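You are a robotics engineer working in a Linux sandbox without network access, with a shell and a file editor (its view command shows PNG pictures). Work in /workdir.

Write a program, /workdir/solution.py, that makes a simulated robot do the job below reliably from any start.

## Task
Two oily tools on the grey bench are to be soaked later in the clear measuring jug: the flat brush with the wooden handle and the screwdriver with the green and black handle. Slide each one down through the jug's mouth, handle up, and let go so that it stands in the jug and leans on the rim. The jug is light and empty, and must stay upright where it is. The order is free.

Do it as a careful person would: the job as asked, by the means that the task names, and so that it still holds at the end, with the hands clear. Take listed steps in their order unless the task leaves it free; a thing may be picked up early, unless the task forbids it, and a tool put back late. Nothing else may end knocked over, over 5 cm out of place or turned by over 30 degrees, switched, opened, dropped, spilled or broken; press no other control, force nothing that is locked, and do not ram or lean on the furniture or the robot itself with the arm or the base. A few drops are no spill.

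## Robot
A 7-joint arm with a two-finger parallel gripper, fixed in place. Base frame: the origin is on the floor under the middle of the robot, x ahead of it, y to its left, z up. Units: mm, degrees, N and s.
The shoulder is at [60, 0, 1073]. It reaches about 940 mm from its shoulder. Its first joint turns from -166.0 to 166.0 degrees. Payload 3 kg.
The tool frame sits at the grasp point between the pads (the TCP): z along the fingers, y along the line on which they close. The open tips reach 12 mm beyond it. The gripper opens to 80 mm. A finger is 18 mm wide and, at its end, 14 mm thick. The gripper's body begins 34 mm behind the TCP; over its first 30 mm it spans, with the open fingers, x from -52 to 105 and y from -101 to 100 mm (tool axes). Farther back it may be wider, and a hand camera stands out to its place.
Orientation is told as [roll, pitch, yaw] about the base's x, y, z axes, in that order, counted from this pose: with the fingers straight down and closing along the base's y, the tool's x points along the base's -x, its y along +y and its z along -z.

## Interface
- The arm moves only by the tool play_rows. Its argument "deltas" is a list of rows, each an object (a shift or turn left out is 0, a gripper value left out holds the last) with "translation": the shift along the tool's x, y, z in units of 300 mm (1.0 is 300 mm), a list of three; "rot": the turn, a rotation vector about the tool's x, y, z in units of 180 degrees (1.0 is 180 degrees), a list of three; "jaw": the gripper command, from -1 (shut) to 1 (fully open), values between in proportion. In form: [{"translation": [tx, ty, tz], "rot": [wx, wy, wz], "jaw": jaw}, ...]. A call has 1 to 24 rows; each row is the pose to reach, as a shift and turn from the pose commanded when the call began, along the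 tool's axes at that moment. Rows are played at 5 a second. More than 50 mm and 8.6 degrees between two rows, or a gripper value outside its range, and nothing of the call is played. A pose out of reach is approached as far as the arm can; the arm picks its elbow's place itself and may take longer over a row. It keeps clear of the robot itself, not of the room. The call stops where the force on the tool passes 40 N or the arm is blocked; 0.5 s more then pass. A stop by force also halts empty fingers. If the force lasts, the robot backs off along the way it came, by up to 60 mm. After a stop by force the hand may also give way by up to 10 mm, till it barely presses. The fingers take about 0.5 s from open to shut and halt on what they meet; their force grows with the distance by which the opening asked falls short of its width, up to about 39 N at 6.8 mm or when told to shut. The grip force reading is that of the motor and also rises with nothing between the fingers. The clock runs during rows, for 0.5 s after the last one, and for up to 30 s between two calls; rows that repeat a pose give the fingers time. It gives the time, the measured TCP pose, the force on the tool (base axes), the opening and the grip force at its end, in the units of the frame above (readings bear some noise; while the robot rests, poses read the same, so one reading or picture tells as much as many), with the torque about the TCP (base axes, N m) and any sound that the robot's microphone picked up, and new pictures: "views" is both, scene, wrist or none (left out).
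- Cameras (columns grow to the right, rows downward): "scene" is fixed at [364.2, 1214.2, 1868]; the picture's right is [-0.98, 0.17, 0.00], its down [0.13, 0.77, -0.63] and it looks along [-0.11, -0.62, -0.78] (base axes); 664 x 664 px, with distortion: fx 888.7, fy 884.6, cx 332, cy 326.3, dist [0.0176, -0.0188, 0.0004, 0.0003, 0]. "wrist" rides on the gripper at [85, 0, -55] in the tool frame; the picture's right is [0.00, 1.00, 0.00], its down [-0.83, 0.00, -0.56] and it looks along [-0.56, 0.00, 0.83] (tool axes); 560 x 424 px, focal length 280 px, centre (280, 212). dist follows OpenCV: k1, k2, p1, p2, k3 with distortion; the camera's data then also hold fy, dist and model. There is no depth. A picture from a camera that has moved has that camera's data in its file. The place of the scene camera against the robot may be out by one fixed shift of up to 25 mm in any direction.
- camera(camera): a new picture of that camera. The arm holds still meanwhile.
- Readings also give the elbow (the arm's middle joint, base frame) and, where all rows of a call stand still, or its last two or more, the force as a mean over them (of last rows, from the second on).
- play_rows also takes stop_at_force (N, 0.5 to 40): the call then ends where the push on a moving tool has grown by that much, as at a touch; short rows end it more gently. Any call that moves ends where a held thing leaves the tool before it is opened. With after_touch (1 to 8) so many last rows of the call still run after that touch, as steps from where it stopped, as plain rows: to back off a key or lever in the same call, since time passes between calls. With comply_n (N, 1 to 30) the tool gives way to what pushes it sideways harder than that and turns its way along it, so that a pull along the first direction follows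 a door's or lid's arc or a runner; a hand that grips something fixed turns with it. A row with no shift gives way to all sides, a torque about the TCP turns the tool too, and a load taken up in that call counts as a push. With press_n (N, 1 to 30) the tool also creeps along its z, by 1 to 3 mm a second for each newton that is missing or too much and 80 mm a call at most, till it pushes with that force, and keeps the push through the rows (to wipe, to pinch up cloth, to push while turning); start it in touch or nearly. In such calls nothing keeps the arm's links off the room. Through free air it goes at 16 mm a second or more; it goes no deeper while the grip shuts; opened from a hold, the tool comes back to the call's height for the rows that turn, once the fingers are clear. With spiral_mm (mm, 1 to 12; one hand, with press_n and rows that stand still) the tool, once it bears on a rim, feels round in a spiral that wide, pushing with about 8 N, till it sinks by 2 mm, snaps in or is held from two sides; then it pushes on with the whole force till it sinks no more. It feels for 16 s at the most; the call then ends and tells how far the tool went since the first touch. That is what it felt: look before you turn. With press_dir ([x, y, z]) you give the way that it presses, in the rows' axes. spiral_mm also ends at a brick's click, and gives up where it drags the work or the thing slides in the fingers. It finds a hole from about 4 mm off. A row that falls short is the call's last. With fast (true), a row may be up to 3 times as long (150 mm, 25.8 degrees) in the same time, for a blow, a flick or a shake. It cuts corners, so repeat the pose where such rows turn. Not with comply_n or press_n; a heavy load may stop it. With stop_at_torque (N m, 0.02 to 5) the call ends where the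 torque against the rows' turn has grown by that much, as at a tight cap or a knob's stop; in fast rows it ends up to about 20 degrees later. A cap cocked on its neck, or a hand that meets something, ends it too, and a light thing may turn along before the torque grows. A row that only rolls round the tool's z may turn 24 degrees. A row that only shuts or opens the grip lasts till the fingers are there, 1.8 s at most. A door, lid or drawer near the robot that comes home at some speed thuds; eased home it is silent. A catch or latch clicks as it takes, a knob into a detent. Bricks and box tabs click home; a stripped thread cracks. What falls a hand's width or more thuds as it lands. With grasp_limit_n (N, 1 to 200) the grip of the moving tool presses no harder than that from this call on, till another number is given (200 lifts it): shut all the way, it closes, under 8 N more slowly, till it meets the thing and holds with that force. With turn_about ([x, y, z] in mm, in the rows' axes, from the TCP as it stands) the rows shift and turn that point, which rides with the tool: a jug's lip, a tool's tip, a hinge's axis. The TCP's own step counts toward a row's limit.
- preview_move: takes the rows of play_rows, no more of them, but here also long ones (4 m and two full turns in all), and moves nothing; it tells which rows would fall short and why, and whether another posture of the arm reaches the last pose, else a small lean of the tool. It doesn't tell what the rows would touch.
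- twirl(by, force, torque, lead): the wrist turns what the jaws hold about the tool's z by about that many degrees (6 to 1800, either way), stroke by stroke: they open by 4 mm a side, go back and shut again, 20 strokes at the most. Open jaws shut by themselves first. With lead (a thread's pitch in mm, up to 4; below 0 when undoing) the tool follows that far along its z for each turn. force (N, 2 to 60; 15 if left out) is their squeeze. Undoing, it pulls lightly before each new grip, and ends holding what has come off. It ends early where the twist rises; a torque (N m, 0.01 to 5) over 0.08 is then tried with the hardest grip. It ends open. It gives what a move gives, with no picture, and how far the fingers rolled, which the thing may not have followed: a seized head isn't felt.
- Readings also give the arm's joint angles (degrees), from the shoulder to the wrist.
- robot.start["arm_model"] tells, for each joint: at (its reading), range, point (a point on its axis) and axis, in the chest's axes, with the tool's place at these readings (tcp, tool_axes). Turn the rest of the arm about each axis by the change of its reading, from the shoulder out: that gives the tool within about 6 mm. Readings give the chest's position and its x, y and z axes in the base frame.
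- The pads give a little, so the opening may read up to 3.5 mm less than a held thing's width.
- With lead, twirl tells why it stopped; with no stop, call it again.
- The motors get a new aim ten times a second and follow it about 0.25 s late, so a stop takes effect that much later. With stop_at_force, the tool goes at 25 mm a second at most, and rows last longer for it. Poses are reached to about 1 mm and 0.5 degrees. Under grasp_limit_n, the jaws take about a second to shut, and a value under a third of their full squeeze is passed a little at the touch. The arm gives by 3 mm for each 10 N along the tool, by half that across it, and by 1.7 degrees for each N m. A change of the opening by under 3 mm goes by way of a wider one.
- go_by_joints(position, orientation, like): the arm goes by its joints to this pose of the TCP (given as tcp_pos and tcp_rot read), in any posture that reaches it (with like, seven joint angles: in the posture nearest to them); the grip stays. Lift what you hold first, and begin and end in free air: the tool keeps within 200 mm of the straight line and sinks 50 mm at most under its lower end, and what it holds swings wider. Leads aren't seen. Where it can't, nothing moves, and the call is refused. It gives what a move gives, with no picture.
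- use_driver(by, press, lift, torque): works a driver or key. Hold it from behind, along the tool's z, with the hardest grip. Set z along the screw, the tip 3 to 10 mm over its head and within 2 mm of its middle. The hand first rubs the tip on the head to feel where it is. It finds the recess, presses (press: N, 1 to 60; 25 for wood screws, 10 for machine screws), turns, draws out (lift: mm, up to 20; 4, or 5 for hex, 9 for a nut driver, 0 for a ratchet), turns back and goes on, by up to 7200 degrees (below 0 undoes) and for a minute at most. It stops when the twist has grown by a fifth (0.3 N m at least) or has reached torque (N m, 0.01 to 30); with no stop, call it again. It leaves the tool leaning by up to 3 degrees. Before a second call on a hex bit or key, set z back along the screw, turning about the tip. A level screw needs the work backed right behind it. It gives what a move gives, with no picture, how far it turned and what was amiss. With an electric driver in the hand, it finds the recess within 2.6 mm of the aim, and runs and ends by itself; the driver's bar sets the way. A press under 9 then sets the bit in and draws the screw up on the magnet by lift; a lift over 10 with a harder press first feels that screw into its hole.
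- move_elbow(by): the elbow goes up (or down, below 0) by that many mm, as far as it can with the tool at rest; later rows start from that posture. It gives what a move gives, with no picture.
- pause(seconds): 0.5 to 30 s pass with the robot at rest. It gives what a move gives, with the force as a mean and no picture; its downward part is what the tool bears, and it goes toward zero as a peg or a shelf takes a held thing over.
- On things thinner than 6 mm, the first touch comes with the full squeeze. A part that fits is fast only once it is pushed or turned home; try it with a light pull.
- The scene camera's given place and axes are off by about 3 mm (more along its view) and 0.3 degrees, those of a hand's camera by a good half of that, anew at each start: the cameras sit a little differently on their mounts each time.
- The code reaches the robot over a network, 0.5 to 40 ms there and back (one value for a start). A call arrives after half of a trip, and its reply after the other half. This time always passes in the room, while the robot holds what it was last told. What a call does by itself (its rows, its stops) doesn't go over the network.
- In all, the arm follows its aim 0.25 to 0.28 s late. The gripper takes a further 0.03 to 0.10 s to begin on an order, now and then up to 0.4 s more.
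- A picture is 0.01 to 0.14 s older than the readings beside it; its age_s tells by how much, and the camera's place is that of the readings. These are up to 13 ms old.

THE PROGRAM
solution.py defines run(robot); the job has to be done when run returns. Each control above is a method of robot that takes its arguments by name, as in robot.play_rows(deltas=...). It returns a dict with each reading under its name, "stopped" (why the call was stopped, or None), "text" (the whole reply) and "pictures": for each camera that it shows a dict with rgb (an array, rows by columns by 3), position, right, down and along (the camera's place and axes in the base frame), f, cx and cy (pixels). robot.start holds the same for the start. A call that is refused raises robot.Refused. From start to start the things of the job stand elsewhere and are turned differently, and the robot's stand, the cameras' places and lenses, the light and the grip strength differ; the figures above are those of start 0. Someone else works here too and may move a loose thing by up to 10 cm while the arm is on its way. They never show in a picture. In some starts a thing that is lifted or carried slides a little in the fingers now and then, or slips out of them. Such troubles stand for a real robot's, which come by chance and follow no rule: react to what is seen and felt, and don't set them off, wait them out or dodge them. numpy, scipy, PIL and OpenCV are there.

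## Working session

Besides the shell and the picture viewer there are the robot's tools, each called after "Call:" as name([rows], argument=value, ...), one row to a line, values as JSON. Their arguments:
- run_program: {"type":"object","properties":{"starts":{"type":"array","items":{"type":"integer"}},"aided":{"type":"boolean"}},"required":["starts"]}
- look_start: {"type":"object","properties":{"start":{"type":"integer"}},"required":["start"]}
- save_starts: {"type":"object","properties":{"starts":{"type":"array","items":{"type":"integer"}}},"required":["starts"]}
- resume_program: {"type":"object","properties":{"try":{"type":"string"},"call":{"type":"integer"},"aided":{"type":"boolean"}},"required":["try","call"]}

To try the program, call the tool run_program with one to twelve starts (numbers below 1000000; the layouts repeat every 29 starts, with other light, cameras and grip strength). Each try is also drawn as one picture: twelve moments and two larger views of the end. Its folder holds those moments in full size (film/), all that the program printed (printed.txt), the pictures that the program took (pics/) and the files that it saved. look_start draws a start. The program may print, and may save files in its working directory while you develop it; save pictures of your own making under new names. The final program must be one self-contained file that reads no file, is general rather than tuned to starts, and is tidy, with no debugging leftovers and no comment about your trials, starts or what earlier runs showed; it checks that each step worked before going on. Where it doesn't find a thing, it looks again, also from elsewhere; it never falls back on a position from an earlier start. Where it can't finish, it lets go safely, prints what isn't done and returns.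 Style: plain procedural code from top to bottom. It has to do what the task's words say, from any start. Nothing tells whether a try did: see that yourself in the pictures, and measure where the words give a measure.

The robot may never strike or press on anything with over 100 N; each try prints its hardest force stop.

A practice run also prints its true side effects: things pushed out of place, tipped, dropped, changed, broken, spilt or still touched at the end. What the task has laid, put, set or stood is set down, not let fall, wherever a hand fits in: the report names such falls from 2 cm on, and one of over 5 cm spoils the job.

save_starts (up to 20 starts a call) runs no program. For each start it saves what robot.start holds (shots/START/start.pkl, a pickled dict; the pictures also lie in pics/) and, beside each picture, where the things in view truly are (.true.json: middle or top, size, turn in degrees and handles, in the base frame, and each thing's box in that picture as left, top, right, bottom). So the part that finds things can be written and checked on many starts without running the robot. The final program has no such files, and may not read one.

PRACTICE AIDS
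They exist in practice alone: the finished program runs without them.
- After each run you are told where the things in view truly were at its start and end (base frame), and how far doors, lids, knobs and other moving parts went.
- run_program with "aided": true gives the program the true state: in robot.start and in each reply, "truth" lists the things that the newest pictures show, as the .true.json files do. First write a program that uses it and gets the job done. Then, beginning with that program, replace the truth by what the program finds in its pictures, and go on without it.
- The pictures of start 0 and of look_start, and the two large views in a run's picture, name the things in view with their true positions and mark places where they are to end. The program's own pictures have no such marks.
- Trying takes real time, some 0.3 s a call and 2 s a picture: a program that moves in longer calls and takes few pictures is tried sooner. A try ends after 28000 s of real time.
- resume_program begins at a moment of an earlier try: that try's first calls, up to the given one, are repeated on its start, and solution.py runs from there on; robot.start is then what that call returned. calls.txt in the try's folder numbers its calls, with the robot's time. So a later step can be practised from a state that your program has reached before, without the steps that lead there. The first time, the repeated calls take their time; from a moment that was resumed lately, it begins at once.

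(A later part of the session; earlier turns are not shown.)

```bash
cd /workdir && sed -n 900,1389p solution.py
```

```text
        range(-36, 13 if tool["flat"] else -8, 6), (-14, -7, 0, 7, 14) if others else (0,), (0, 15, 30))
    poses = leaning_pose(tool, jug, heading, tip_at, aside, spin, RIM_GAP)
    upwards = -poses[:, :3, 0]
    ways = upwards * (JUG_HEIGHT / upwards[:, 2:]) - inwards[:, None] * direction(heading)
    points = tool_points(tool)
    doubt = np.interp(points[:, 0], (0, 80, tool["length"]), (2, 4, 10))
    shares = (None, 0, 0.15, 0.3, 0.45, 0.6, 0.75, 0.9, 1.1, 1.3)
    rooms = np.full((len(shares), len(poses)), 1.4)
    for room, share in zip(rooms, shares):
        k = np.flatnonzero(rooms.min(0) > 0.2)
        on_way = poses[k] if share is None else shift(LAST_STRETCH * upwards[k] + share * ways[k]) @ poses[k]
        room[k] = np.minimum.reduce([room[k], (room_in_jug(jug, moved(on_way, points)) / doubt).min(1)]
                                    + [distance_to_tool(tool, on_way, other).min(1) / 7 for other in others])
    at_spout = rim_radius(heading - heading_of(jug[:3, 0])) - RIM_RADIUS
    twist = np.abs(np.sin(np.radians(spin))) * tool["flat"]
    merit = (5 * rooms.min(0) + 5 * rooms.mean(0) + 0.25 * np.degrees(np.arccos(upwards[:, 2]))
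             - 0.08 * np.abs(aside) - 0.01 * inwards - 0.15 * at_spout - 2 * twist)
    order = [k for k in np.argsort(-merit) if rooms[:, k].min() > 0.2]
    counts, chosen = {}, []
    for k in order:
        tips = counts.setdefault((heading[k], spin[k]), set())
        if len(tips) < 2 and tip_at[k] not in tips:
            tips.add(tip_at[k])
            chosen.append(k)
    return poses[chosen], ways[chosen], merit[chosen]


def plan_insertion(job, tree, tool, held, options, sloth=0.0):
    """The best of the placements for a tool that is held so, or None; sloth is the cost of a degree of travel."""
    arm, (poses, ways, merit) = job["arm"], options
    if not len(poses):
        return None
    last = poses @ np.linalg.inv(held)
    near = shift(-LAST_STRETCH * poses[:, :3, 0]) @ last
    above, away = shift(1.4 * ways) @ near, last @ shift(-50 * Z)
    joints, ease = postures_for(arm, last)
    k = np.flatnonzero(ease > 5)
    opening = width_at(tool, tool["hold_at"]) + FINGER_PLAY
    room = np.minimum(hand_room(tree, last[k], opening, 12), arm_room(tree, arm, joints[k])) if len(k) else ease[k]
    k, room = k[room > 0], room[room > 0]
    if not len(k):
        return None
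    for hands in (near, shift(0.25 * ways) @ near, between(last, away, 0.5), away):
        room = np.minimum(room, hand_room(tree, hands[k], opening, 12))
    start, ease_above = follow(arm, joints[k], last[k], above[k])
    ease = np.minimum.reduce([ease[k], ease_above, follow(arm, joints[k], last[k], away[k], 1)[1]])
    score = merit[k] + 0.7 * np.minimum(room, 10) + 0.3 * np.minimum(ease, 22) - 10 * last[k, 2, 2]
    score[(room < 0) | (ease < 5)] = -np.inf
    best = np.argmax(score - sloth * length_of(start - job["joints"]))
    if np.isinf(score[best]):
        return None
    return {"pose": poses[k[best]], "way": ways[k[best]], "joints": start[best], "score": score[best]}


def useful_grips(job, tool):
    """The grips at the handle's end from which a tool can go into the jug, and their merits."""
    tree, options = obstacles(job, but=tool), placements(job, tool)
    side, tilt = np.array([(0, 40), (0, 30), (0, 20), (0, 10), (0, 0), (180, 10), (180, 0)], float).T
    grips, merits = [], []
    for k, grip in enumerate(grip_poses(tool, tool["hold_at"] + 0 * tilt, side, tilt, 0 * tilt)):
        plan = plan_insertion(job, tree, tool, np.linalg.inv(grip), options)
        if plan:
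            grips += [grip, shift(-6 * X) @ grip]
            merits += [plan["score"] - side[k] / 45 - extra for extra in (0, 2)]
    if not grips:
        raise Trouble(f"there is no way to slide the {tool['name']} into the jug")
    return np.array(grips), np.array(merits)


def rate_grips(job, tree, hands, opening, least_ease=6.0):
    """How well the hand can come straight down to these poses, and the postures above them."""
    arm, marks = job["arm"], [0 * X, 100 * X, -100 * Z]
    score, above = np.full(len(hands), -np.inf), np.zeros((len(hands), 7))
    joints, ease = postures_for(arm, hands)
    k = np.flatnonzero(ease > least_ease)
    if len(k):
        room = np.minimum(hand_room(tree, hands[k], opening, 12), arm_room(tree, arm, joints[k]))
        above[k], ease_above = follow(arm, joints[k], hands[k], shift(HIGH_HOVER * Z) @ hands[k], 2)
        ease = np.minimum(ease[k], ease_above)
        score[k] = np.where((room > 0) & (ease > least_ease), 0.7 * room + 0.3 * np.minimum(ease, 22), -np.inf)
    for failed in job["failed grips"]:
        score -= 12 * (length_of(moved(hands, marks) - moved(failed, marks)).max(-1) < 22)
    return score, above


def better_places(job, tree, tool, grips, merits, reach, swings):
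    """Poses on the bench that suit a lying tool better than its own, the most promising first, and the gain."""
    pose, steps = job["lying"][tool["name"]], sorted(range(-reach, reach + 1, 45), key=abs)
    x, y, swing = combinations(steps, steps, sorted(swings, key=abs))
    middle, distance = balance_point(tool, pose), np.hypot(x, y)
    goals = lying_pose(tool, middle[0] + x, middle[1] + y, heading_of(pose[:3, 0]) + swing)
    room = room_for(tree, goals, tool_points(tool, 20, 4))
    k = np.union1d(0, np.flatnonzero((room > 14) & (footing(job, tool, goals, 0) > 20) & (distance <= reach)))
    shoulder = job["arm"]["points"][0]
    outwards = balance_point(tool, goals[k]) - shoulder
    beside_jug = np.abs(direction(heading_of(outwards) + 90) @ (place_of(job["jug"]) - shoulder))
    promise = (room[k] + np.minimum(beside_jug, 200) - np.abs(length_of(outwards[:, :2]) - 550)) / 10 - 40
    opening = width_at(tool, tool["hold_at"]) + FINGER_PLAY + 8
    for grip, merit in zip(grips[::2], merits[::2]):
        promise = np.maximum(promise, merit + rate_grips(job, tree, goals[k] @ grip, opening, 9)[0])
    promise += np.minimum(footing(job, tool, goals[k], tool["rolls"]), EDGE_MARGIN + 20) / 6
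    promise -= (distance[k] + np.abs(swing[k])) / 40
    order = np.argsort(-promise)[:min(200, np.count_nonzero(promise > promise[0]))]
    return goals[k[order]], promise[order] - promise[0]


def best_hold(job, tree, tool, grips, opening, cost):
    """The best of these grips on a lying tool, with the posture above it."""
    score, above = rate_grips(job, tree, job["lying"][tool["name"]] @ grips, opening, 2)
    best = np.argmax(score - cost)
    return {"score": score[best] - cost[best], "grip": grips[best], "joints": above[best], "opening": opening}


def open_ways(job, tree, tool, hold, goals, lift):
    """The numbers of the goals to which the hand can take a lying tool in a straight line at this height."""
    arm, start = job["arm"], job["lying"][tool["name"]] @ hold["grip"]
    load = moved(np.linalg.inv(hold["grip"]), tool_points(tool, 15, 4))
    at_start = room_for(tree, shift(lift * Z) @ start, load)
    k, joints = np.arange(len(goals)), hold["joints"]
    for share, height in [(share, lift) for share in np.linspace(0, 1, 13)] + [(1, 0), (1, HIGH_HOVER)]:
        if len(k):
            hands = shift(height * Z) @ between(start, goals[k] @ hold["grip"], share)
            joints, reached = inverse(arm, hands, joints, steps=8)
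            least = np.clip(at_start, min(9, 36 * share), 15 + lift / 10) - 1 if height == lift else 0
            fine = (reached & (ease_of(arm, joints) > 1 + 9 * share) & (arm_room(tree, arm, joints) > 10 * share)
                    & (hand_room(tree, hands, hold["opening"], 3) > 0)
                    & (room_for(tree, hands, load, 40) >= least))
            k, joints = k[fine], joints[fine]
    return k


def best_move(job, tree, tool, holds, places, lifts):
    """The best of these holds together with the best place and height for it, or None."""
    (goals, gain), plan = places, {"score": -np.inf}
    for lift in lifts:
        for hold in sorted(holds, key=lambda hold: -hold["score"]):
            score = hold["score"] + gain - np.sqrt(lift)
            k = open_ways(job, tree, tool, hold, goals[score > plan["score"]], lift)
            if len(k):
                plan = {**hold, "score": score[k[0]], "goal": goals[k[0]], "lift": lift}
    return plan if "goal" in plan else None


def plan_shift(job, tool, places, lifts):
    """A grip anywhere on a lying tool, and one of the places to shift it to."""
    tree, holds = obstacles(job, but=tool), []
    for along, side in combinations(np.arange(14, tool["length"] - 12, 14), (0, 180)).T:
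        width = width_at(tool, along)
        thick = section_at(tool, along)[2] > 11
        tilt, roll = combinations(range(-45, 46, 15), (-20, -12, 0, 12, 20) if thick else (0,))
        taper = width - 2 * section_at(tool, along + np.array([-10, 10]))[:, 1].min()
        cost = np.abs(roll) / 8 + np.abs(tilt) / 30 + abs(along - tool["balance"]) / 40 + taper / 4 + 3 * (width < 12)
        poses = grip_poses(tool, along + 0 * tilt, side + 0 * tilt, tilt, roll)
        holds.append(best_hold(job, tree, tool, poses, width + FINGER_PLAY, cost))
    return best_move(job, tree, tool, holds, places, lifts)


def plan_stroke(job, tool, places):
    """For a tool that the fingers cannot get around: where to press on it, and a stretch towards one of the places."""
    tree, holds, pose = obstacles(job, but=tool), [], job["lying"][tool["name"]]
    skew, tilt = combinations(range(0, 360, 10), (10, 20, 30, 40, 50))
    for along in np.arange(20, tool["length"] - 12, 15.0):
        cost = tilt / 30 + abs(along - tool["balance"]) / 40
        holds.append(best_hold(job, tree, tool, touch_poses(tool, along + 0 * tilt, skew, tilt), 0, cost))
    plan = best_move(job, tree, tool, holds, places, (0,))
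    if plan:
        plan["goal"] = between(pose, plan["goal"], min(1, LONGEST_STROKE / gap_between(tool, pose, plan["goal"])))
    return plan


# ---------------------------------------------------------------- the steps of the job

def unvisited_spot(job, visited):
    """A spot well inside the bench that is not near any of those that have been looked at, or None."""
    distance, heading = combinations((420, 600, 780), range(-90, 91, 15))
    spots = distance[:, None] * direction(heading) + BENCH * Z
    if not len(job["bench"]):
        return None if visited else spots[np.argmin(np.abs(heading))]
    spots = spots[inside_bench(job, spots) > 120]
    apart = np.min([length_of((spots - spot)[:, :2]) for spot in visited] + [np.full(len(spots), 999)], axis=0)
    return spots[apart.argmax()] if (apart > 200).any() else None


def look_for(job, name, find, guess):
    """Survey where a thing was last seen, then where the scene camera shows it, then the rest of the bench.

    A find counts once it was made from nearly straight above. Gives the pose and the pictures.
    """
    spot, visited = job["last seen"].get(name), []
    for _ in range(10):
        if spot is None:
            spot = guess(scene_view(job))
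            if spot is None or any(length_of((spot - other)[:2]) < 60 for other in visited):
                spot = unvisited_spot(job, visited)
            if spot is None:
                break
        visited.append(spot)
        views = survey(job, spot)
        pose, spot = find(views, spot)
        if spot is not None:
            job["last seen"][name] = spot
            if length_of((spot - visited[-1])[:2]) < 130:
                return pose, views
    raise Trouble(f"the {name} was not found")


def spot_jug(views, middle=SCENE_MIDDLE, reach=800):
    """The jug's pose and its place, or None for both if it does not show clearly."""
    from_scene = len(views) == 1
    jug, clarity = find_jug(views, middle, reach, 30 * from_scene)
    return (jug, place_of(jug)) if clarity > (0.26 if from_scene else 0.15) else (None, None)


def spot_tool(views, tool, middle=SCENE_MIDDLE, reach=900):
    """A lying tool's pose and its place, or None for both if it does not show clearly."""
    pose, match = find_lying(views, tool, middle, reach)
    return (pose, balance_point(tool, pose)) if match > (0.45 if len(views) == 1 else 0.52) else (None, None)


def locate_jug(job):
    jug, views = look_for(job, "jug", lambda views, spot: spot_jug(views, spot, 330),
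                          lambda view: spot_jug([view])[1])
    if job["holding"]:
        offset = place_of(jug) - place_of(job["jug"])
        job["standing"] = {name: shift(offset) @ pose for name, pose in job["standing"].items()}
        if length_of(offset) < 10:
            jug = shift(offset) @ job["jug"]
    job["jug"] = jug
    unmap_known_things(job)
    return views


def jug_has_stayed(job):
    """Whether the scene camera shows the jug where it showed it before; None if the jug is hidden from it."""
    view = scene_view(job)
    before, now = job["jug in scene"], spot_jug([view], place_of(job["jug"]), 150)[1]
    if now is None:
        return None
    job["jug in scene"] = now
    return before is not None and length_of(project(view, now + 100 * Z) - project(view, before + 100 * Z)) < 4


def locate_tool(job, tool):
    """Find where a tool lies, be it flat on the bench or propped up by something."""
    pose, views = look_for(job, tool["name"], lambda views, spot: spot_tool(views, tool, spot, 350),
                           lambda view: spot_tool([view], tool)[1])
    propped, match = fit_freely(views, tool, pose)
    raised = moved(propped, [0 * X, 100 * X])[:, 2] - moved(pose, [0 * X, 100 * X])[:, 2]
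    clearly = raised.max() > 7 and match > fit_lying(views, tool, pose)[1] + 0.02
    job["lying"][tool["name"]] = propped if clearly else pose
    unmap_known_things(job)


def come_over(job, tool, grip, joints, opening):
    """Bring the hand close over a lying tool and look again; gives the hand's pose for the grip.

    The grip counts as failed until the tool is held by it.
    """
    pose = job["lying"][tool["name"]]
    job["failed grips"].append(pose @ grip)
    travel(job, joints)
    set_jaws(job, opening)
    slide_to(job, shift(LOW_HOVER * Z) @ pose @ grip, touch=8)
    seen, match = fit_lying([wrist_view(job)], tool, pose)
    if match < 0.45 or gap_between(tool, seen, pose) > 12:
        raise Trouble(f"the {tool['name']} no longer lies where it lay")
    return seen @ grip


def take_hold(job, tool, grip, joints):
    """Come down on a lying tool and shut the fingers on it."""
    name, along = tool["name"], grip[0, 3]
    width = width_at(tool, along)
    hand = come_over(job, tool, grip, joints, width + FINGER_PLAY)
    descend(job, hand, touch=4)
    if job["hand"][2, 3] > hand[2, 3] + 3:
        raise Trouble(f"the fingers did not get down around the {name}")
    set_jaws(job, 0)
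    if not 2 * section_at(tool, along + np.array([-8, 8]))[:, 2].min() - 4 < job["opening"] < width + 5:
        set_jaws(job, width + FINGER_PLAY)
        raise Trouble(f"the fingers did not get hold of the {name}")
    del job["lying"][name], job["failed grips"][-1]
    job["holding"], job["held"], job["gripped at"] = tool, np.linalg.inv(grip), (job["hand"], job["joints"])


def open_fingers(job):
    job["holding"] = None
    set_jaws(job, job["opening"] + FINGER_PLAY - 2)


def shift_tool(job, tool, plan):
    """Take a lying tool to a better place, skimming the bench unless something is in the way."""
    take_hold(job, tool, plan["grip"], plan["joints"])
    lift = plan["lift"]
    rise(job, lift, 10)
    if not slide(job, shift(lift * Z) @ plan["goal"] @ plan["grip"], 8, touch=10) and lift > SKIM:
        raise Trouble(f"the {tool['name']} did not get over its new place")
    slide(job, shift(-lift * Z) @ job["hand"], 1.5, touch=8 if lift > SKIM else 3)
    if job["hand"][2, 3] > job["gripped at"][0][2, 3] + 10:
        raise Trouble(f"the {tool['name']} did not get down on the bench")
    job["last seen"][tool["name"]] = balance_point(tool, job["hand"] @ job["held"])
    open_fingers(job)
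    rise(job, HIGH_HOVER)


def stroke(job, tool, plan):
    """Press lightly on a lying tool with the finger tips and draw it along."""
    hand = come_over(job, tool, plan["grip"], plan["joints"], 0)
    slide(job, shift(5 * Z) @ hand, 5, touch=4)
    slide(job, shift(-5 * Z) @ hand, 1, touch=2)
    if abs(job["hand"][2, 3] - hand[2, 3]) > 5:
        raise Trouble(f"the finger tips did not meet the {tool['name']}")
    way = place_of(plan["goal"]) - place_of(job["lying"].pop(tool["name"]))
    job["last seen"][tool["name"]] = balance_point(tool, plan["goal"])
    note(job, job["robot"].play_rows(deltas=rows_to(job, shift(way) @ job["hand"], 6), press_n=4,
                                     press_dir=(-job["hand"][2, :3]).tolist()))
    rise(job, HIGH_HOVER)


def make_ready(job, tool, for_later=False):
    """Move a tool away from an awkward place or the bench's edge; gives the grip for it and the posture above.

    For later, it must also be within reach once the other tool stands in the jug.
    """
    opening = width_at(tool, tool["hold_at"]) + FINGER_PLAY
    for moves in range(6):
        locate_tool(job, tool)
        pose, tree = job["lying"][tool["name"]], obstacles(job, but=tool, jug_in_use=for_later)
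        grips, merits = useful_grips(job, tool)
        score, above = rate_grips(job, tree, pose @ grips, opening)
        best = np.argmax(score + merits)
        possible = np.isfinite(score[best])
        good = merits[best] > merits.max() - 6 and footing(job, tool, pose, tool["rolls"]) > EDGE_MARGIN
        if possible and (good or moves > 1):
            return grips[best], above[best]
        places = better_places(job, tree, tool, grips, merits, 360, range(-150, 151, 30))
        plan = plan_shift(job, tool, places, (SKIM,) if possible else (SKIM, 110, 220))
        if plan:
            shift_tool(job, tool, plan)
            continue
        if possible:
            return grips[best], above[best]
        plan = plan_stroke(job, tool, better_places(job, tree, tool, grips, merits, 315, (0,)))
        if plan is None:
            break
        stroke(job, tool, plan)
    raise Trouble(f"the handle of the {tool['name']} cannot be reached")


def pick_up(job, tool):
    """Lift a tool by its handle's end."""
    take_hold(job, tool, *make_ready(job, tool))
    job["held as seen"], match = find_held(wrist_view(job), tool, job["hand"], job["held"])
    if match < 0.5 or gap_between(tool, job["held as seen"], job["held"]) > 20:
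        open_fingers(job)
        raise Trouble(f"the {tool['name']} is not held by its handle's end")
    rise(job, HIGH_HOVER, 10)


def check_hold(job):
    """See how the tool sits in the fingers now, compared with the last look; gives how far its ends have moved."""
    tool, before = job["holding"], job["held as seen"]
    seen, match = find_held(wrist_view(job), tool, job["hand"], before)
    if match < 0.55:
        raise Trouble(f"the {tool['name']} does not show in the fingers as it should")
    gap = gap_between(tool, seen, before)
    if gap > 5.5:
        job["held"], job["held as seen"] = seen @ np.linalg.inv(before) @ job["held"], seen
    return gap


def bring_over_jug(job, tool):
    """Carry the held tool to where its way into the jug begins; gives the plan for that way."""
    check_hold(job)
    for _ in range(3):
        plan = plan_insertion(job, obstacles(job), tool, job["held"], placements(job, tool), 0.015)
        if plan is None:
            break
        travel(job, plan["joints"])
        if check_hold(job) < 15:
            return plan
    raise Trouble(f"the {tool['name']} cannot go into the jug as it is held")


def lower_into_jug(job, tool, plan, just_surveyed):
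    """Slide the held tool down through the mouth till it touches the floor; backs out and says so if it cannot."""
    near = shift(-LAST_STRETCH * plan["pose"][:3, 0]) @ plan["pose"]
    trail = []
    for share in (1.4, 1.0, 0.5, 0.0):
        trail.append(job["hand"])
        hand = shift(share * plan["way"]) @ near @ np.linalg.inv(job["held"])
        if not slide(job, hand, 10, touch=3 if share < 1.4 else None):
            break
        if share >= 1 and jug_has_stayed(job) not in ((True, None) if just_surveyed else (True,)):
            break
        if 0 < share < 1.4 and check_hold(job) > 25:
            break
    else:
        trail.append(job["hand"])
        slide(job, plan["pose"] @ shift(8 * X) @ np.linalg.inv(job["held"]), 1.0, touch=2)
        if abs(tip_of(tool, job["hand"] @ job["held"])[2] - tip_of(tool, plan["pose"])[2]) < 10:
            return True
    for hand in trail[:0:-1]:
        slide(job, hand, 10)
    return False


def stand_in_jug(job, tool):
    """Carry the held tool to the jug, slide it in and let go."""
    for attempt in range(4):
        if attempt:
            locate_jug(job)
        if lower_into_jug(job, tool, bring_over_jug(job, tool), just_surveyed=attempt > 0):
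            job["standing"][tool["name"]] = job["hand"] @ job["held"]
            open_fingers(job)
            slide(job, job["hand"] @ shift(-50 * Z), 6)
            rise(job, 70)
            return
    raise Trouble(f"the {tool['name']} did not go into the jug")


def review_jug(job):
    """Look at the jug and note which tools stand in it; gives those that do not."""
    views = locate_jug(job)
    job["standing"] = {}
    for tool in TOOLS:
        pose, match = find_standing(views, tool, job["jug"])
        tip = tip_of(tool, pose) - place_of(job["jug"])
        if match > 0.4 and length_of(tip[:2]) < INSIDE_AT_RIM and tip[2] < 30 and -pose[2, 0] > 0.7:
            job["standing"][tool["name"]] = pose
            job["lying"].pop(tool["name"], None)
    unmap_known_things(job)
    return [tool for tool in TOOLS if tool["name"] not in job["standing"]]


def let_go_safely(job):
    """Lay a tool that is still held back where it came from, and raise the hand."""
    if job["holding"]:
        hand, joints = job["gripped at"]
        if length_of(place_of(hand) - place_of(job["hand"])) > 10:
            travel(job, follow(job["arm"], joints, hand[None], (shift(HIGH_HOVER * Z) @ hand)[None])[0][0])
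            descend(job, hand, touch=8)
        if length_of(place_of(hand) - place_of(job["hand"])) > 40:
            raise Trouble(f"the {job['holding']['name']} could not be laid back")
        open_fingers(job)
    if job["hand"][2, 3] < BENCH + HIGH_HOVER:
        rise(job, HIGH_HOVER)


def begin(robot):
    job = {"robot": robot, "arm": read_arm(robot.start), "clutter": np.zeros((0, 3)), "bench": np.zeros((0, 3)),
           "jug": None, "lying": {}, "standing": {}, "holding": None, "failed grips": []}
    note(job, robot.start)
    wrist, scene = (prepare(robot.start["pictures"][camera]) for camera in ("wrist", "scene"))
    eye = shift(wrist["position"])
    eye[:3, :3] = Rotation.from_matrix(np.column_stack([wrist["right"], wrist["down"], wrist["along"]])).as_matrix()
    job["eye"], job["mount error"] = np.linalg.inv(job["hand"]) @ eye, mount_error(wrist, job["hand"], job["opening"])
    job["last seen"] = {tool["name"]: spot_tool([scene], tool)[1] for tool in TOOLS}
    job["last seen"]["jug"] = job["jug in scene"] = spot_jug([scene])[1]
    return job


def run(robot):
    job = begin(robot)
    waiting, tries, early_tries = list(TOOLS), {tool["name"]: 0 for tool in TOOLS}, 5
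    for _ in range(2 * MOST_TRIES + 12):
        try:
            let_go_safely(job)
            waiting = review_jug(job)
            if not waiting:
                print("Both tools stand in the jug.")
                return
            if early_tries and len(waiting) > 1:
                early_tries -= 1
                locate_tool(job, waiting[0])
                make_ready(job, waiting[1], for_later=True)
                early_tries = 0
            tool = min(waiting, key=lambda tool: tries[tool["name"]] // 6)
            if tries[tool["name"]] >= MOST_TRIES:
                break
            tries[tool["name"]] += 1
            pick_up(job, tool)
            stand_in_jug(job, tool)
        except (Trouble, robot.Refused) as trouble:
            print(f"Trouble: {trouble}.")
    try:
        let_go_safely(job)
    except (Trouble, robot.Refused) as trouble:
        print(f"Trouble: {trouble}.")
    print("Not seen standing in the jug: the " + " and the ".join(tool["name"] for tool in waiting) + ".")
```

Call:
run_program(starts=[406,407,408,409,410,411,412,413,414,415,416,417])

```text
start 406: the program ran to its end; ended at 334 s after 198 calls; force stops 0; side effects: none; picture: runs/039_start406/film.png
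truly, at the start (base frame, mm): chip brush middle [359.0, 695.0, 738.0], turned 150.0 degrees; measuring jug middle [356.0, 484.0, 802.0], turned 40.0 degrees; cross screwdriver middle [364.0, 178.0, 745.0], turned 22.0 degrees
truly, at the end (base frame, mm): chip brush middle [308.0, 485.0, 840.0], turned -15.0 degrees; measuring jug middle [356.0, 484.0, 802.0], turned 40.0 degrees; cross screwdriver middle [345.0, 479.0, 824.0], turned -107.0 degrees; milled heart middle [536.0, 415.0, 743.0], turned -86.0 degrees; milled heart middle [536.0, 349.0, 743.0], turned -93.0 degrees; parts tray middle [535.0, 351.0, 739.0], turned -89.0 degrees; aluminium blank middle [510.0, 153.0, 771.0], turned -90.0 degrees
truly, parts that move: light switch turns from 0 (shut) to 60 (open) degrees: 60 at the start, 60 to 60 on the way, 60 at the end; main switch turns from 0 (shut) to 90 (open) degrees: 90 at the start, 90 to 90 on the way, 90 at the end; vice switch turns from 0 (shut) to 60 (open) degrees: 0 at the start, 0 to 0 on the way, 0 at the end
Trouble: the brush no longer lies where it lay.
Both tools stand in the jug.

start 407: the program ran to its end; ended at 351 s after 205 calls; force stops 0; side effects: none; picture: runs/039_start407/film.png
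truly, at the start (base frame, mm): chip brush middle [539.0, 714.0, 738.0], turned -8.0 degrees; measuring jug middle [408.0, 329.0, 802.0], turned -74.0 degrees; cross screwdriver middle [387.0, 96.0, 745.0], turned 66.0 degrees; aluminium blank middle [557.0, 282.0, 771.0], turned -90.0 degrees; aluminium blank middle [557.0, 197.0, 771.0], turned -90.0 degrees; aluminium blank middle [607.0, 282.0, 771.0], turned -90.0 degrees; blank rack middle [582.0, 240.0, 741.0], turned -90.0 degrees
truly, at the end (base frame, mm): chip brush middle [363.0, 356.0, 843.0], turned -18.0 degrees; measuring jug middle [408.0, 329.0, 802.0], turned -74.0 degrees; cross screwdriver middle [404.0, 347.0, 824.0], turned -102.0 degrees; aluminium blank middle [557.0, 282.0, 771.0], turned -90.0 degrees; aluminium blank middle [557.0, 197.0, 771.0], turned -90.0 degrees; aluminium blank middle [607.0, 282.0, 771.0], turned -90.0 degrees; blank rack middle [582.0, 240.0, 741.0], turned -90.0 degrees; milled heart middle [583.0, 478.0, 743.0], turned -93.0 degrees; parts tray middle [582.0, 480.0, 739.0], turned -89.0 degrees; milled heart middle [583.0, 544.0, 743.0], turned -86.0 degrees
truly, parts that move: light switch turns from 0 (shut) to 60 (open) degrees: 60 at the start, 60 to 60 on the way, 60 at the end; main switch turns from 0 (shut) to 90 (open) degrees: 90 at the start, 90 to 90 on the way, 90 at the end; vice switch turns from 0 (shut) to 60 (open) degrees: 0 at the start, 0 to 0 on the way, 0 at the end; program switch turns from 0 (shut) to 60 (open) degrees: 0 at the start, 0 to 0 on the way, 0 at the end; table button slides from 0 (shut) to 4 (open) mm: -0 at the start, -0 to -0 on the way, -0 at the end; reset button slides from 0 (shut) to 4 (open) mm: -0 at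 the start, -0 to -0 on the way, -0 at the end; stop button slides from 0 (shut) to 4 (open) mm: -0 at the start, -0 to -0 on the way, -0 at the end; start button slides from 0 (shut) to 4 (open) mm: -0 at the start, -0 to -0 on the way, -0 at the end
Trouble: the brush no longer lies where it lay.
Trouble: the screwdriver slipped out of the fingers.
Both tools stand in the jug.

start 408: the program ran to its end; ended at 297 s after 169 calls; force stops 0; side effects: none; picture: runs/039_start408/film.png
truly, at the start (base frame, mm): chip brush middle [481.0, 710.0, 738.0], turned -126.0 degrees; measuring jug middle [301.0, 438.0, 802.0], turned 41.0 degrees; cross screwdriver middle [429.0, -35.0, 745.0], turned -76.0 degrees; aluminium blank middle [553.0, 98.0, 771.0], turned -90.0 degrees; aluminium blank middle [553.0, 183.0, 771.0], turned -90.0 degrees; light switch middle [528.0, -55.0, 782.0], turned to 60.0 degrees (shut 0.0, open 60.0); aluminium blank middle [603.0, 183.0, 771.0], turned -90.0 degrees; main switch middle [602.0, -58.0, 795.0], turned to 90.0 degrees (shut 0.0, open 90.0); blank rack middle [578.0, 140.0, 741.0], turned -90.0 degrees; vice switch middle [528.0, -125.0, 782.0], turned to 0.0 degrees (shut 0.0, open 60.0)
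truly, at the end (base frame, mm): chip brush middle [250.0, 430.0, 841.0], turned -1.0 degrees; measuring jug middle [301.0, 438.0, 802.0], turned 41.0 degrees; cross screwdriver middle [291.0, 444.0, 830.0], turned -90.0 degrees; milled heart middle [579.0, 378.0, 743.0], turned -93.0 degrees; milled heart middle [579.0, 444.0, 743.0], turned -86.0 degrees; parts tray middle [578.0, 380.0, 739.0], turned -89.0 degrees
truly, parts that move: light switch turns from 0 (shut) to 60 (open) degrees: 60 at the start, 60 to 60 on the way, 60 at the end; main switch turns from 0 (shut) to 90 (open) degrees: 90 at the start, 90 to 90 on the way, 90 at the end; vice switch turns from 0 (shut) to 60 (open) degrees: 0 at the start, 0 to 0 on the way, 0 at the end; program switch turns from 0 (shut) to 60 (open) degrees: 0 at the start, 0 to 0 on the way, 0 at the end; table button slides from 0 (shut) to 4 (open) mm: -0 at the start, -0 to -0 on the way, -0 at the end; reset button slides from 0 (shut) to 4 (open) mm: -0 at the start, -0 to -0 on the way, -0 at the end; stop button slides from 0 (shut) to 4 (open) mm: -0 at the start, -0 to -0 on the way, -0 at the end; start button slides from 0 (shut) to 4 (open) mm: -0 at the start, -0 to -0 on the way, -0 at the end
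Both tools stand in the jug.

start 409: the program ran to its end; ended at 334 s after 190 calls; force stops 0; side effects: none; picture: runs/039_start409/film.png
truly, at the start (base frame, mm): chip brush middle [928.0, 140.0, 738.0], turned 91.0 degrees; measuring jug middle [550.0, -21.0, 802.0], turned -82.0 degrees; cross screwdriver middle [380.0, -166.0, 745.0], turned 176.0 degrees
truly, at the end (base frame, mm): chip brush middle [520.0, 23.0, 841.0], turned -44.0 degrees; measuring jug middle [550.0, -21.0, 802.0], turned -82.0 degrees; cross screwdriver middle [552.0, -5.0, 824.0], turned -148.0 degrees; milled heart middle [685.0, -143.0, 743.0], turned -138.0 degrees; aluminium blank middle [529.0, -263.0, 771.0], turned -135.0 degrees; parts tray middle [686.0, -141.0, 739.0], turned -134.0 degrees; milled heart middle [732.0, -97.0, 743.0], turned -131.0 degrees; aluminium blank middle [564.0, -299.0, 771.0], turned -135.0 degrees; aluminium blank middle [468.0, -324.0, 771.0], turned -135.0 degrees; blank rack middle [516.0, -311.0, 741.0], turned -135.0 degrees
truly, parts that move: light switch turns from 0 (shut) to 60 (open) degrees: 60 at the start, 60 to 60 on the way, 60 at the end; main switch turns from 0 (shut) to 90 (open) degrees: 90 at the start, 90 to 90 on the way, 90 at the end; vice switch turns from 0 (shut) to 60 (open) degrees: 0 at the start, 0 to 0 on the way, 0 at the end; program switch turns from 0 (shut) to 60 (open) degrees: 0 at the start, 0 to 0 on the way, 0 at the end; table button slides from 0 (shut) to 4 (open) mm: -0 at the start, -0 to -0 on the way, -0 at the end
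Both tools stand in the jug.

start 410: the program ran to its end; ended at 287 s after 164 calls; force stops 0; side effects: none; picture: runs/039_start410/film.png
truly, at the start (base frame, mm): chip brush middle [514.0, 362.0, 738.0], turned 70.0 degrees; measuring jug middle [584.0, 126.0, 802.0], turned 171.0 degrees; cross screwdriver middle [909.0, -45.0, 745.0], turned -161.0 degrees
truly, at the end (base frame, mm): chip brush middle [562.0, 102.0, 842.0], turned 24.0 degrees; measuring jug middle [584.0, 126.0, 802.0], turned 171.0 degrees; cross screwdriver middle [604.0, 124.0, 824.0], turned 139.0 degrees; milled heart middle [756.0, 345.0, 743.0], turned 4.0 degrees
Both tools stand in the jug.

start 411: the program ran to its end; ended at 331 s after 195 calls; force stops 0; side effects: none; picture: runs/039_start411/film.png
truly, at the start (base frame, mm): chip brush middle [489.0, 686.0, 738.0], turned -142.0 degrees; measuring jug middle [331.0, 352.0, 802.0], turned -92.0 degrees; cross screwdriver middle [504.0, -45.0, 745.0], turned -176.0 degrees; aluminium blank middle [659.0, 83.0, 771.0], turned -90.0 degrees; aluminium blank middle [709.0, 83.0, 771.0], turned -90.0 degrees; aluminium blank middle [659.0, -2.0, 771.0], turned -90.0 degrees
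truly, at the end (base frame, mm): chip brush middle [314.0, 407.0, 843.0], turned -52.0 degrees; measuring jug middle [331.0, 352.0, 802.0], turned -92.0 degrees; cross screwdriver middle [348.0, 378.0, 831.0], turned -151.0 degrees
truly, parts that move: main switch turns from 0 (shut) to 90 (open) degrees: 90 at the start, 90 to 90 on the way, 90 at the end; light switch turns from 0 (shut) to 60 (open) degrees: 60 at the start, 60 to 60 on the way, 60 at the end; vice switch turns from 0 (shut) to 60 (open) degrees: 0 at the start, 0 to 0 on the way, 0 at the end; program switch turns from 0 (shut) to 60 (open) degrees: 0 at the start, 0 to 0 on the way, 0 at the end; table button slides from 0 (shut) to 4 (open) mm: -0 at the start, -0 to -0 on the way, -0 at the end; reset button slides from 0 (shut) to 4 (open) mm: -0 at the start, -0 to -0 on the way, -0 at the end; stop button slides from 0 (shut) to 4 (open) mm: -0 at the start, -0 to -0 on the way, -0 at the end; emergency stop slides from 0 (shut) to 8 (open) mm: 0 at the start, 0 to 0 on the way, 0 at the end
Trouble: the brush no longer lies where it lay.
Both tools stand in the jug.

start 412: the program ran to its end; ended at 276 s after 162 calls; force stops 0; side effects: none; picture: runs/039_start412/film.png
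truly, at the start (base frame, mm): chip brush middle [643.0, 632.0, 738.0], turned 14.0 degrees; measuring jug middle [484.0, 438.0, 802.0], turned -16.0 degrees; cross screwdriver middle [349.0, -123.0, 745.0], turned 99.0 degrees; aluminium blank middle [610.0, 46.0, 771.0], turned -90.0 degrees; aluminium blank middle [610.0, -39.0, 771.0], turned -90.0 degrees; aluminium blank middle [660.0, 46.0, 771.0], turned -90.0 degrees; light switch middle [628.0, -155.0, 782.0], turned to 60.0 degrees (shut 0.0, open 60.0); blank rack middle [635.0, 3.0, 741.0], turned -90.0 degrees
truly, at the end (base frame, mm): chip brush middle [433.0, 463.0, 841.0], turned -32.0 degrees; measuring jug middle [484.0, 438.0, 802.0], turned -16.0 degrees; cross screwdriver middle [471.0, 445.0, 824.0], turned -120.0 degrees; milled heart middle [636.0, 307.0, 743.0], turned -86.0 degrees; milled heart middle [636.0, 241.0, 743.0], turned -93.0 degrees; parts tray middle [635.0, 243.0, 739.0], turned -89.0 degrees
truly, parts that move: light switch turns from 0 (shut) to 60 (open) degrees: 60 at the start, 60 to 60 on the way, 60 at the end; vice switch turns from 0 (shut) to 60 (open) degrees: 0 at the start, 0 to 0 on the way, 0 at the end; program switch turns from 0 (shut) to 60 (open) degrees: 0 at the start, 0 to 0 on the way, 0 at the end; table button slides from 0 (shut) to 4 (open) mm: -0 at the start, -0 to -0 on the way, -0 at the end; main switch turns from 0 (shut) to 90 (open) degrees: 90 at the start, 90 to 90 on the way, 90 at the end; reset button slides from 0 (shut) to 4 (open) mm: -0 at the start, -0 to -0 on the way, -0 at the end; stop button slides from 0 (shut) to 4 (open) mm: -0 at the start, -0 to -0 on the way, -0 at the end; start button slides from 0 (shut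) to 4 (open) mm: -0 at the start, -0 to -0 on the way, -0 at the end
Both tools stand in the jug.

start 413: the program ran to its end; ended at 327 s after 193 calls; force stops 0; side effects: none; picture: runs/039_start413/film.png
truly, at the start (base frame, mm): chip brush middle [885.0, 194.0, 738.0], turned -125.0 degrees; measuring jug middle [712.0, 52.0, 802.0], turned 120.0 degrees; cross screwdriver middle [468.0, -107.0, 745.0], turned -30.0 degrees; aluminium blank middle [565.0, -307.0, 771.0], turned -135.0 degrees; milled heart middle [722.0, -187.0, 743.0], turned -138.0 degrees; aluminium blank middle [601.0, -342.0, 771.0], turned -135.0 degrees
truly, at the end (base frame, mm): chip brush middle [684.0, 58.0, 841.0], turned -29.0 degrees; measuring jug middle [712.0, 52.0, 802.0], turned 120.0 degrees; cross screwdriver middle [722.0, 42.0, 824.0], turned -118.0 degrees; milled heart middle [769.0, -140.0, 743.0], turned -131.0 degrees; milled heart middle [722.0, -187.0, 743.0], turned -138.0 degrees; parts tray middle [723.0, -185.0, 739.0], turned -134.0 degrees
truly, parts that move: light switch turns from 0 (shut) to 60 (open) degrees: 60 at the start, 60 to 60 on the way, 60 at the end; main switch turns from 0 (shut) to 90 (open) degrees: 90 at the start, 90 to 90 on the way, 90 at the end; vice switch turns from 0 (shut) to 60 (open) degrees: 0 at the start, 0 to 0 on the way, 0 at the end
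Both tools stand in the jug.

start 414: the program ran to its end; ended at 279 s after 164 calls; force stops 0; side effects: none; picture: runs/039_start414/film.png
truly, at the start (base frame, mm): chip brush middle [366.0, 586.0, 738.0], turned -113.0 degrees; measuring jug middle [613.0, 683.0, 802.0], turned 20.0 degrees; cross screwdriver middle [414.0, 28.0, 745.0], turned -12.0 degrees; aluminium blank middle [698.0, 182.0, 771.0], turned -90.0 degrees; aluminium blank middle [698.0, 97.0, 771.0], turned -90.0 degrees
truly, at the end (base frame, mm): chip brush middle [563.0, 662.0, 835.0], turned 7.0 degrees; measuring jug middle [613.0, 683.0, 802.0], turned 20.0 degrees; cross screwdriver middle [599.0, 674.0, 824.0], turned 121.0 degrees; milled heart middle [724.0, 444.0, 743.0], turned -86.0 degrees; milled heart middle [724.0, 378.0, 743.0], turned -93.0 degrees; parts tray middle [723.0, 380.0, 739.0], turned -89.0 degrees; aluminium blank middle [698.0, 182.0, 771.0], turned -90.0 degrees
truly, parts that move: light switch turns from 0 (shut) to 60 (open) degrees: 60 at the start, 60 to 60 on the way, 60 at the end; vice switch turns from 0 (shut) to 60 (open) degrees: 0 at the start, 0 to 0 on the way, 0 at the end; main switch turns from 0 (shut) to 90 (open) degrees: 90 at the start, 90 to 90 on the way, 90 at the end; table button slides from 0 (shut) to 4 (open) mm: -0 at the start, -0 to -0 on the way, -0 at the end; program switch turns from 0 (shut) to 60 (open) degrees: 0 at the start, 0 to 0 on the way, 0 at the end; reset button slides from 0 (shut) to 4 (open) mm: -0 at the start, -0 to -0 on the way, -0 at the end
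Both tools stand in the jug.

start 415: the program ran to its end; ended at 333 s after 193 calls; force stops 0; side effects: none; picture: runs/039_start415/film.png
truly, at the start (base frame, mm): chip brush middle [665.0, 493.0, 738.0], turned 12.0 degrees; measuring jug middle [326.0, 367.0, 802.0], turned 151.0 degrees; cross screwdriver middle [523.0, 34.0, 745.0], turned 88.0 degrees
truly, at the end (base frame, mm): chip brush middle [299.0, 360.0, 841.0], turned 12.0 degrees; measuring jug middle [326.0, 367.0, 802.0], turned 151.0 degrees; cross screwdriver middle [342.0, 363.0, 824.0], turned -105.0 degrees; milled heart middle [628.0, 344.0, 743.0], turned -86.0 degrees; milled heart middle [628.0, 278.0, 743.0], turned -93.0 degrees
truly, parts that move: main switch turns from 0 (shut) to 90 (open) degrees: 90 at the start, 90 to 90 on the way, 90 at the end; light switch turns from 0 (shut) to 60 (open) degrees: 60 at the start, 60 to 60 on the way, 60 at the end; vice switch turns from 0 (shut) to 60 (open) degrees: 0 at the start, 0 to 0 on the way, 0 at the end; program switch turns from 0 (shut) to 60 (open) degrees: 0 at the start, 0 to 0 on the way, 0 at the end; table button slides from 0 (shut) to 4 (open) mm: -0 at the start, -0 to -0 on the way, -0 at the end; reset button slides from 0 (shut) to 4 (open) mm: -0 at the start, -0 to -0 on the way, -0 at the end
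Trouble: the screwdriver slipped out of the fingers.
Both tools stand in the jug.

start 416: the program ran to its end; ended at 317 s after 199 calls; force stops 0; side effects: none; picture: runs/039_start416/film.png
truly, at the start (base frame, mm): chip brush middle [318.0, 322.0, 738.0], turned 105.0 degrees; measuring jug middle [540.0, 98.0, 802.0], turned 96.0 degrees; cross screwdriver middle [818.0, 116.0, 745.0], turned 156.0 degrees
truly, at the end (base frame, mm): chip brush middle [545.0, 114.0, 841.0], turned -75.0 degrees; measuring jug middle [553.0, 90.0, 802.0], turned 102.0 degrees; cross screwdriver middle [559.0, 78.0, 824.0], turned -168.0 degrees
Trouble: the screwdriver slipped out of the fingers.
Both tools stand in the jug.

start 417: the program ran to its end; ended at 896 s after 627 calls; force stops 0; side effects: none; picture: runs/039_start417/film.png
truly, at the start (base frame, mm): chip brush middle [915.0, 133.0, 738.0], turned -30.0 degrees; measuring jug middle [699.0, 74.0, 802.0], turned -51.0 degrees; cross screwdriver middle [441.0, -169.0, 745.0], turned 48.0 degrees
truly, at the end (base frame, mm): chip brush middle [967.0, 107.0, 738.0], turned -27.0 degrees; measuring jug middle [699.0, 74.0, 802.0], turned -51.0 degrees; cross screwdriver middle [693.0, 86.0, 824.0], turned 176.0 degrees; aluminium blank middle [644.0, -219.0, 771.0], turned -135.0 degrees; milled heart middle [801.0, -99.0, 743.0], turned -138.0 degrees; parts tray middle [801.0, -97.0, 739.0], turned -134.0 degrees; aluminium blank middle [679.0, -254.0, 771.0], turned -135.0 degrees; milled heart middle [847.0, -52.0, 743.0], turned -131.0 degrees; aluminium blank middle [584.0, -279.0, 771.0], turned -135.0 degrees; blank rack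 middle [631.0, -267.0, 741.0], turned -135.0 degrees
truly, parts that move: light switch turns from 0 (shut) to 60 (open) degrees: 60 at the start, 60 to 60 on the way, 60 at the end; main switch turns from 0 (shut) to 90 (open) degrees: 90 at the start, 90 to 90 on the way, 90 at the end; vice switch turns from 0 (shut) to 60 (open) degrees: 0 at the start, 0 to 0 on the way, 0 at the end; program switch turns from 0 (shut) to 60 (open) degrees: 0 at the start, 0 to 0 on the way, 0 at the end; table button slides from 0 (shut) to 4 (open) mm: -0 at the start, -0 to -0 on the way, -0 at the end; reset button slides from 0 (shut) to 4 (open) mm: -0 at the start, -0 to -0 on the way, -0 at the end; stop button slides from 0 (shut) to 4 (open) mm: -0 at the start, -0 to -0 on the way, -0 at the end
Trouble: the brush no longer lies where it lay.
Trouble: the handle of the brush cannot be reached.
Trouble: the handle of the brush cannot be reached.
Trouble: the handle of the brush cannot be reached.
Trouble: the handle of the brush cannot be reached.
Trouble: the handle of the brush cannot be reached.
Trouble: the handle of the brush cannot be reached.
Trouble: the handle of the brush cannot be reached.
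Trouble: the handle of the brush cannot be reached.
Trouble: the handle of the brush cannot be reached.
Trouble: the handle of the brush cannot be reached.
Trouble: the handle of the brush cannot be reached.
Trouble: the handle of the brush cannot be reached.
Trouble: the handle of the brush cannot be reached.
Trouble: the handle of the brush cannot be reached.
Trouble: the handle of the brush cannot be reached.
Trouble: the handle of the brush cannot be reached.
Trouble: the handle of the brush cannot be reached.
Trouble: the handle of the brush cannot be reached.
Trouble: the handle of the brush cannot be reached.
Trouble: the handle of the brush cannot be reached.
Trouble: the handle of the brush cannot be reached.
Trouble: the handle of the brush cannot be reached.
Not seen standing in the jug: the brush.
```

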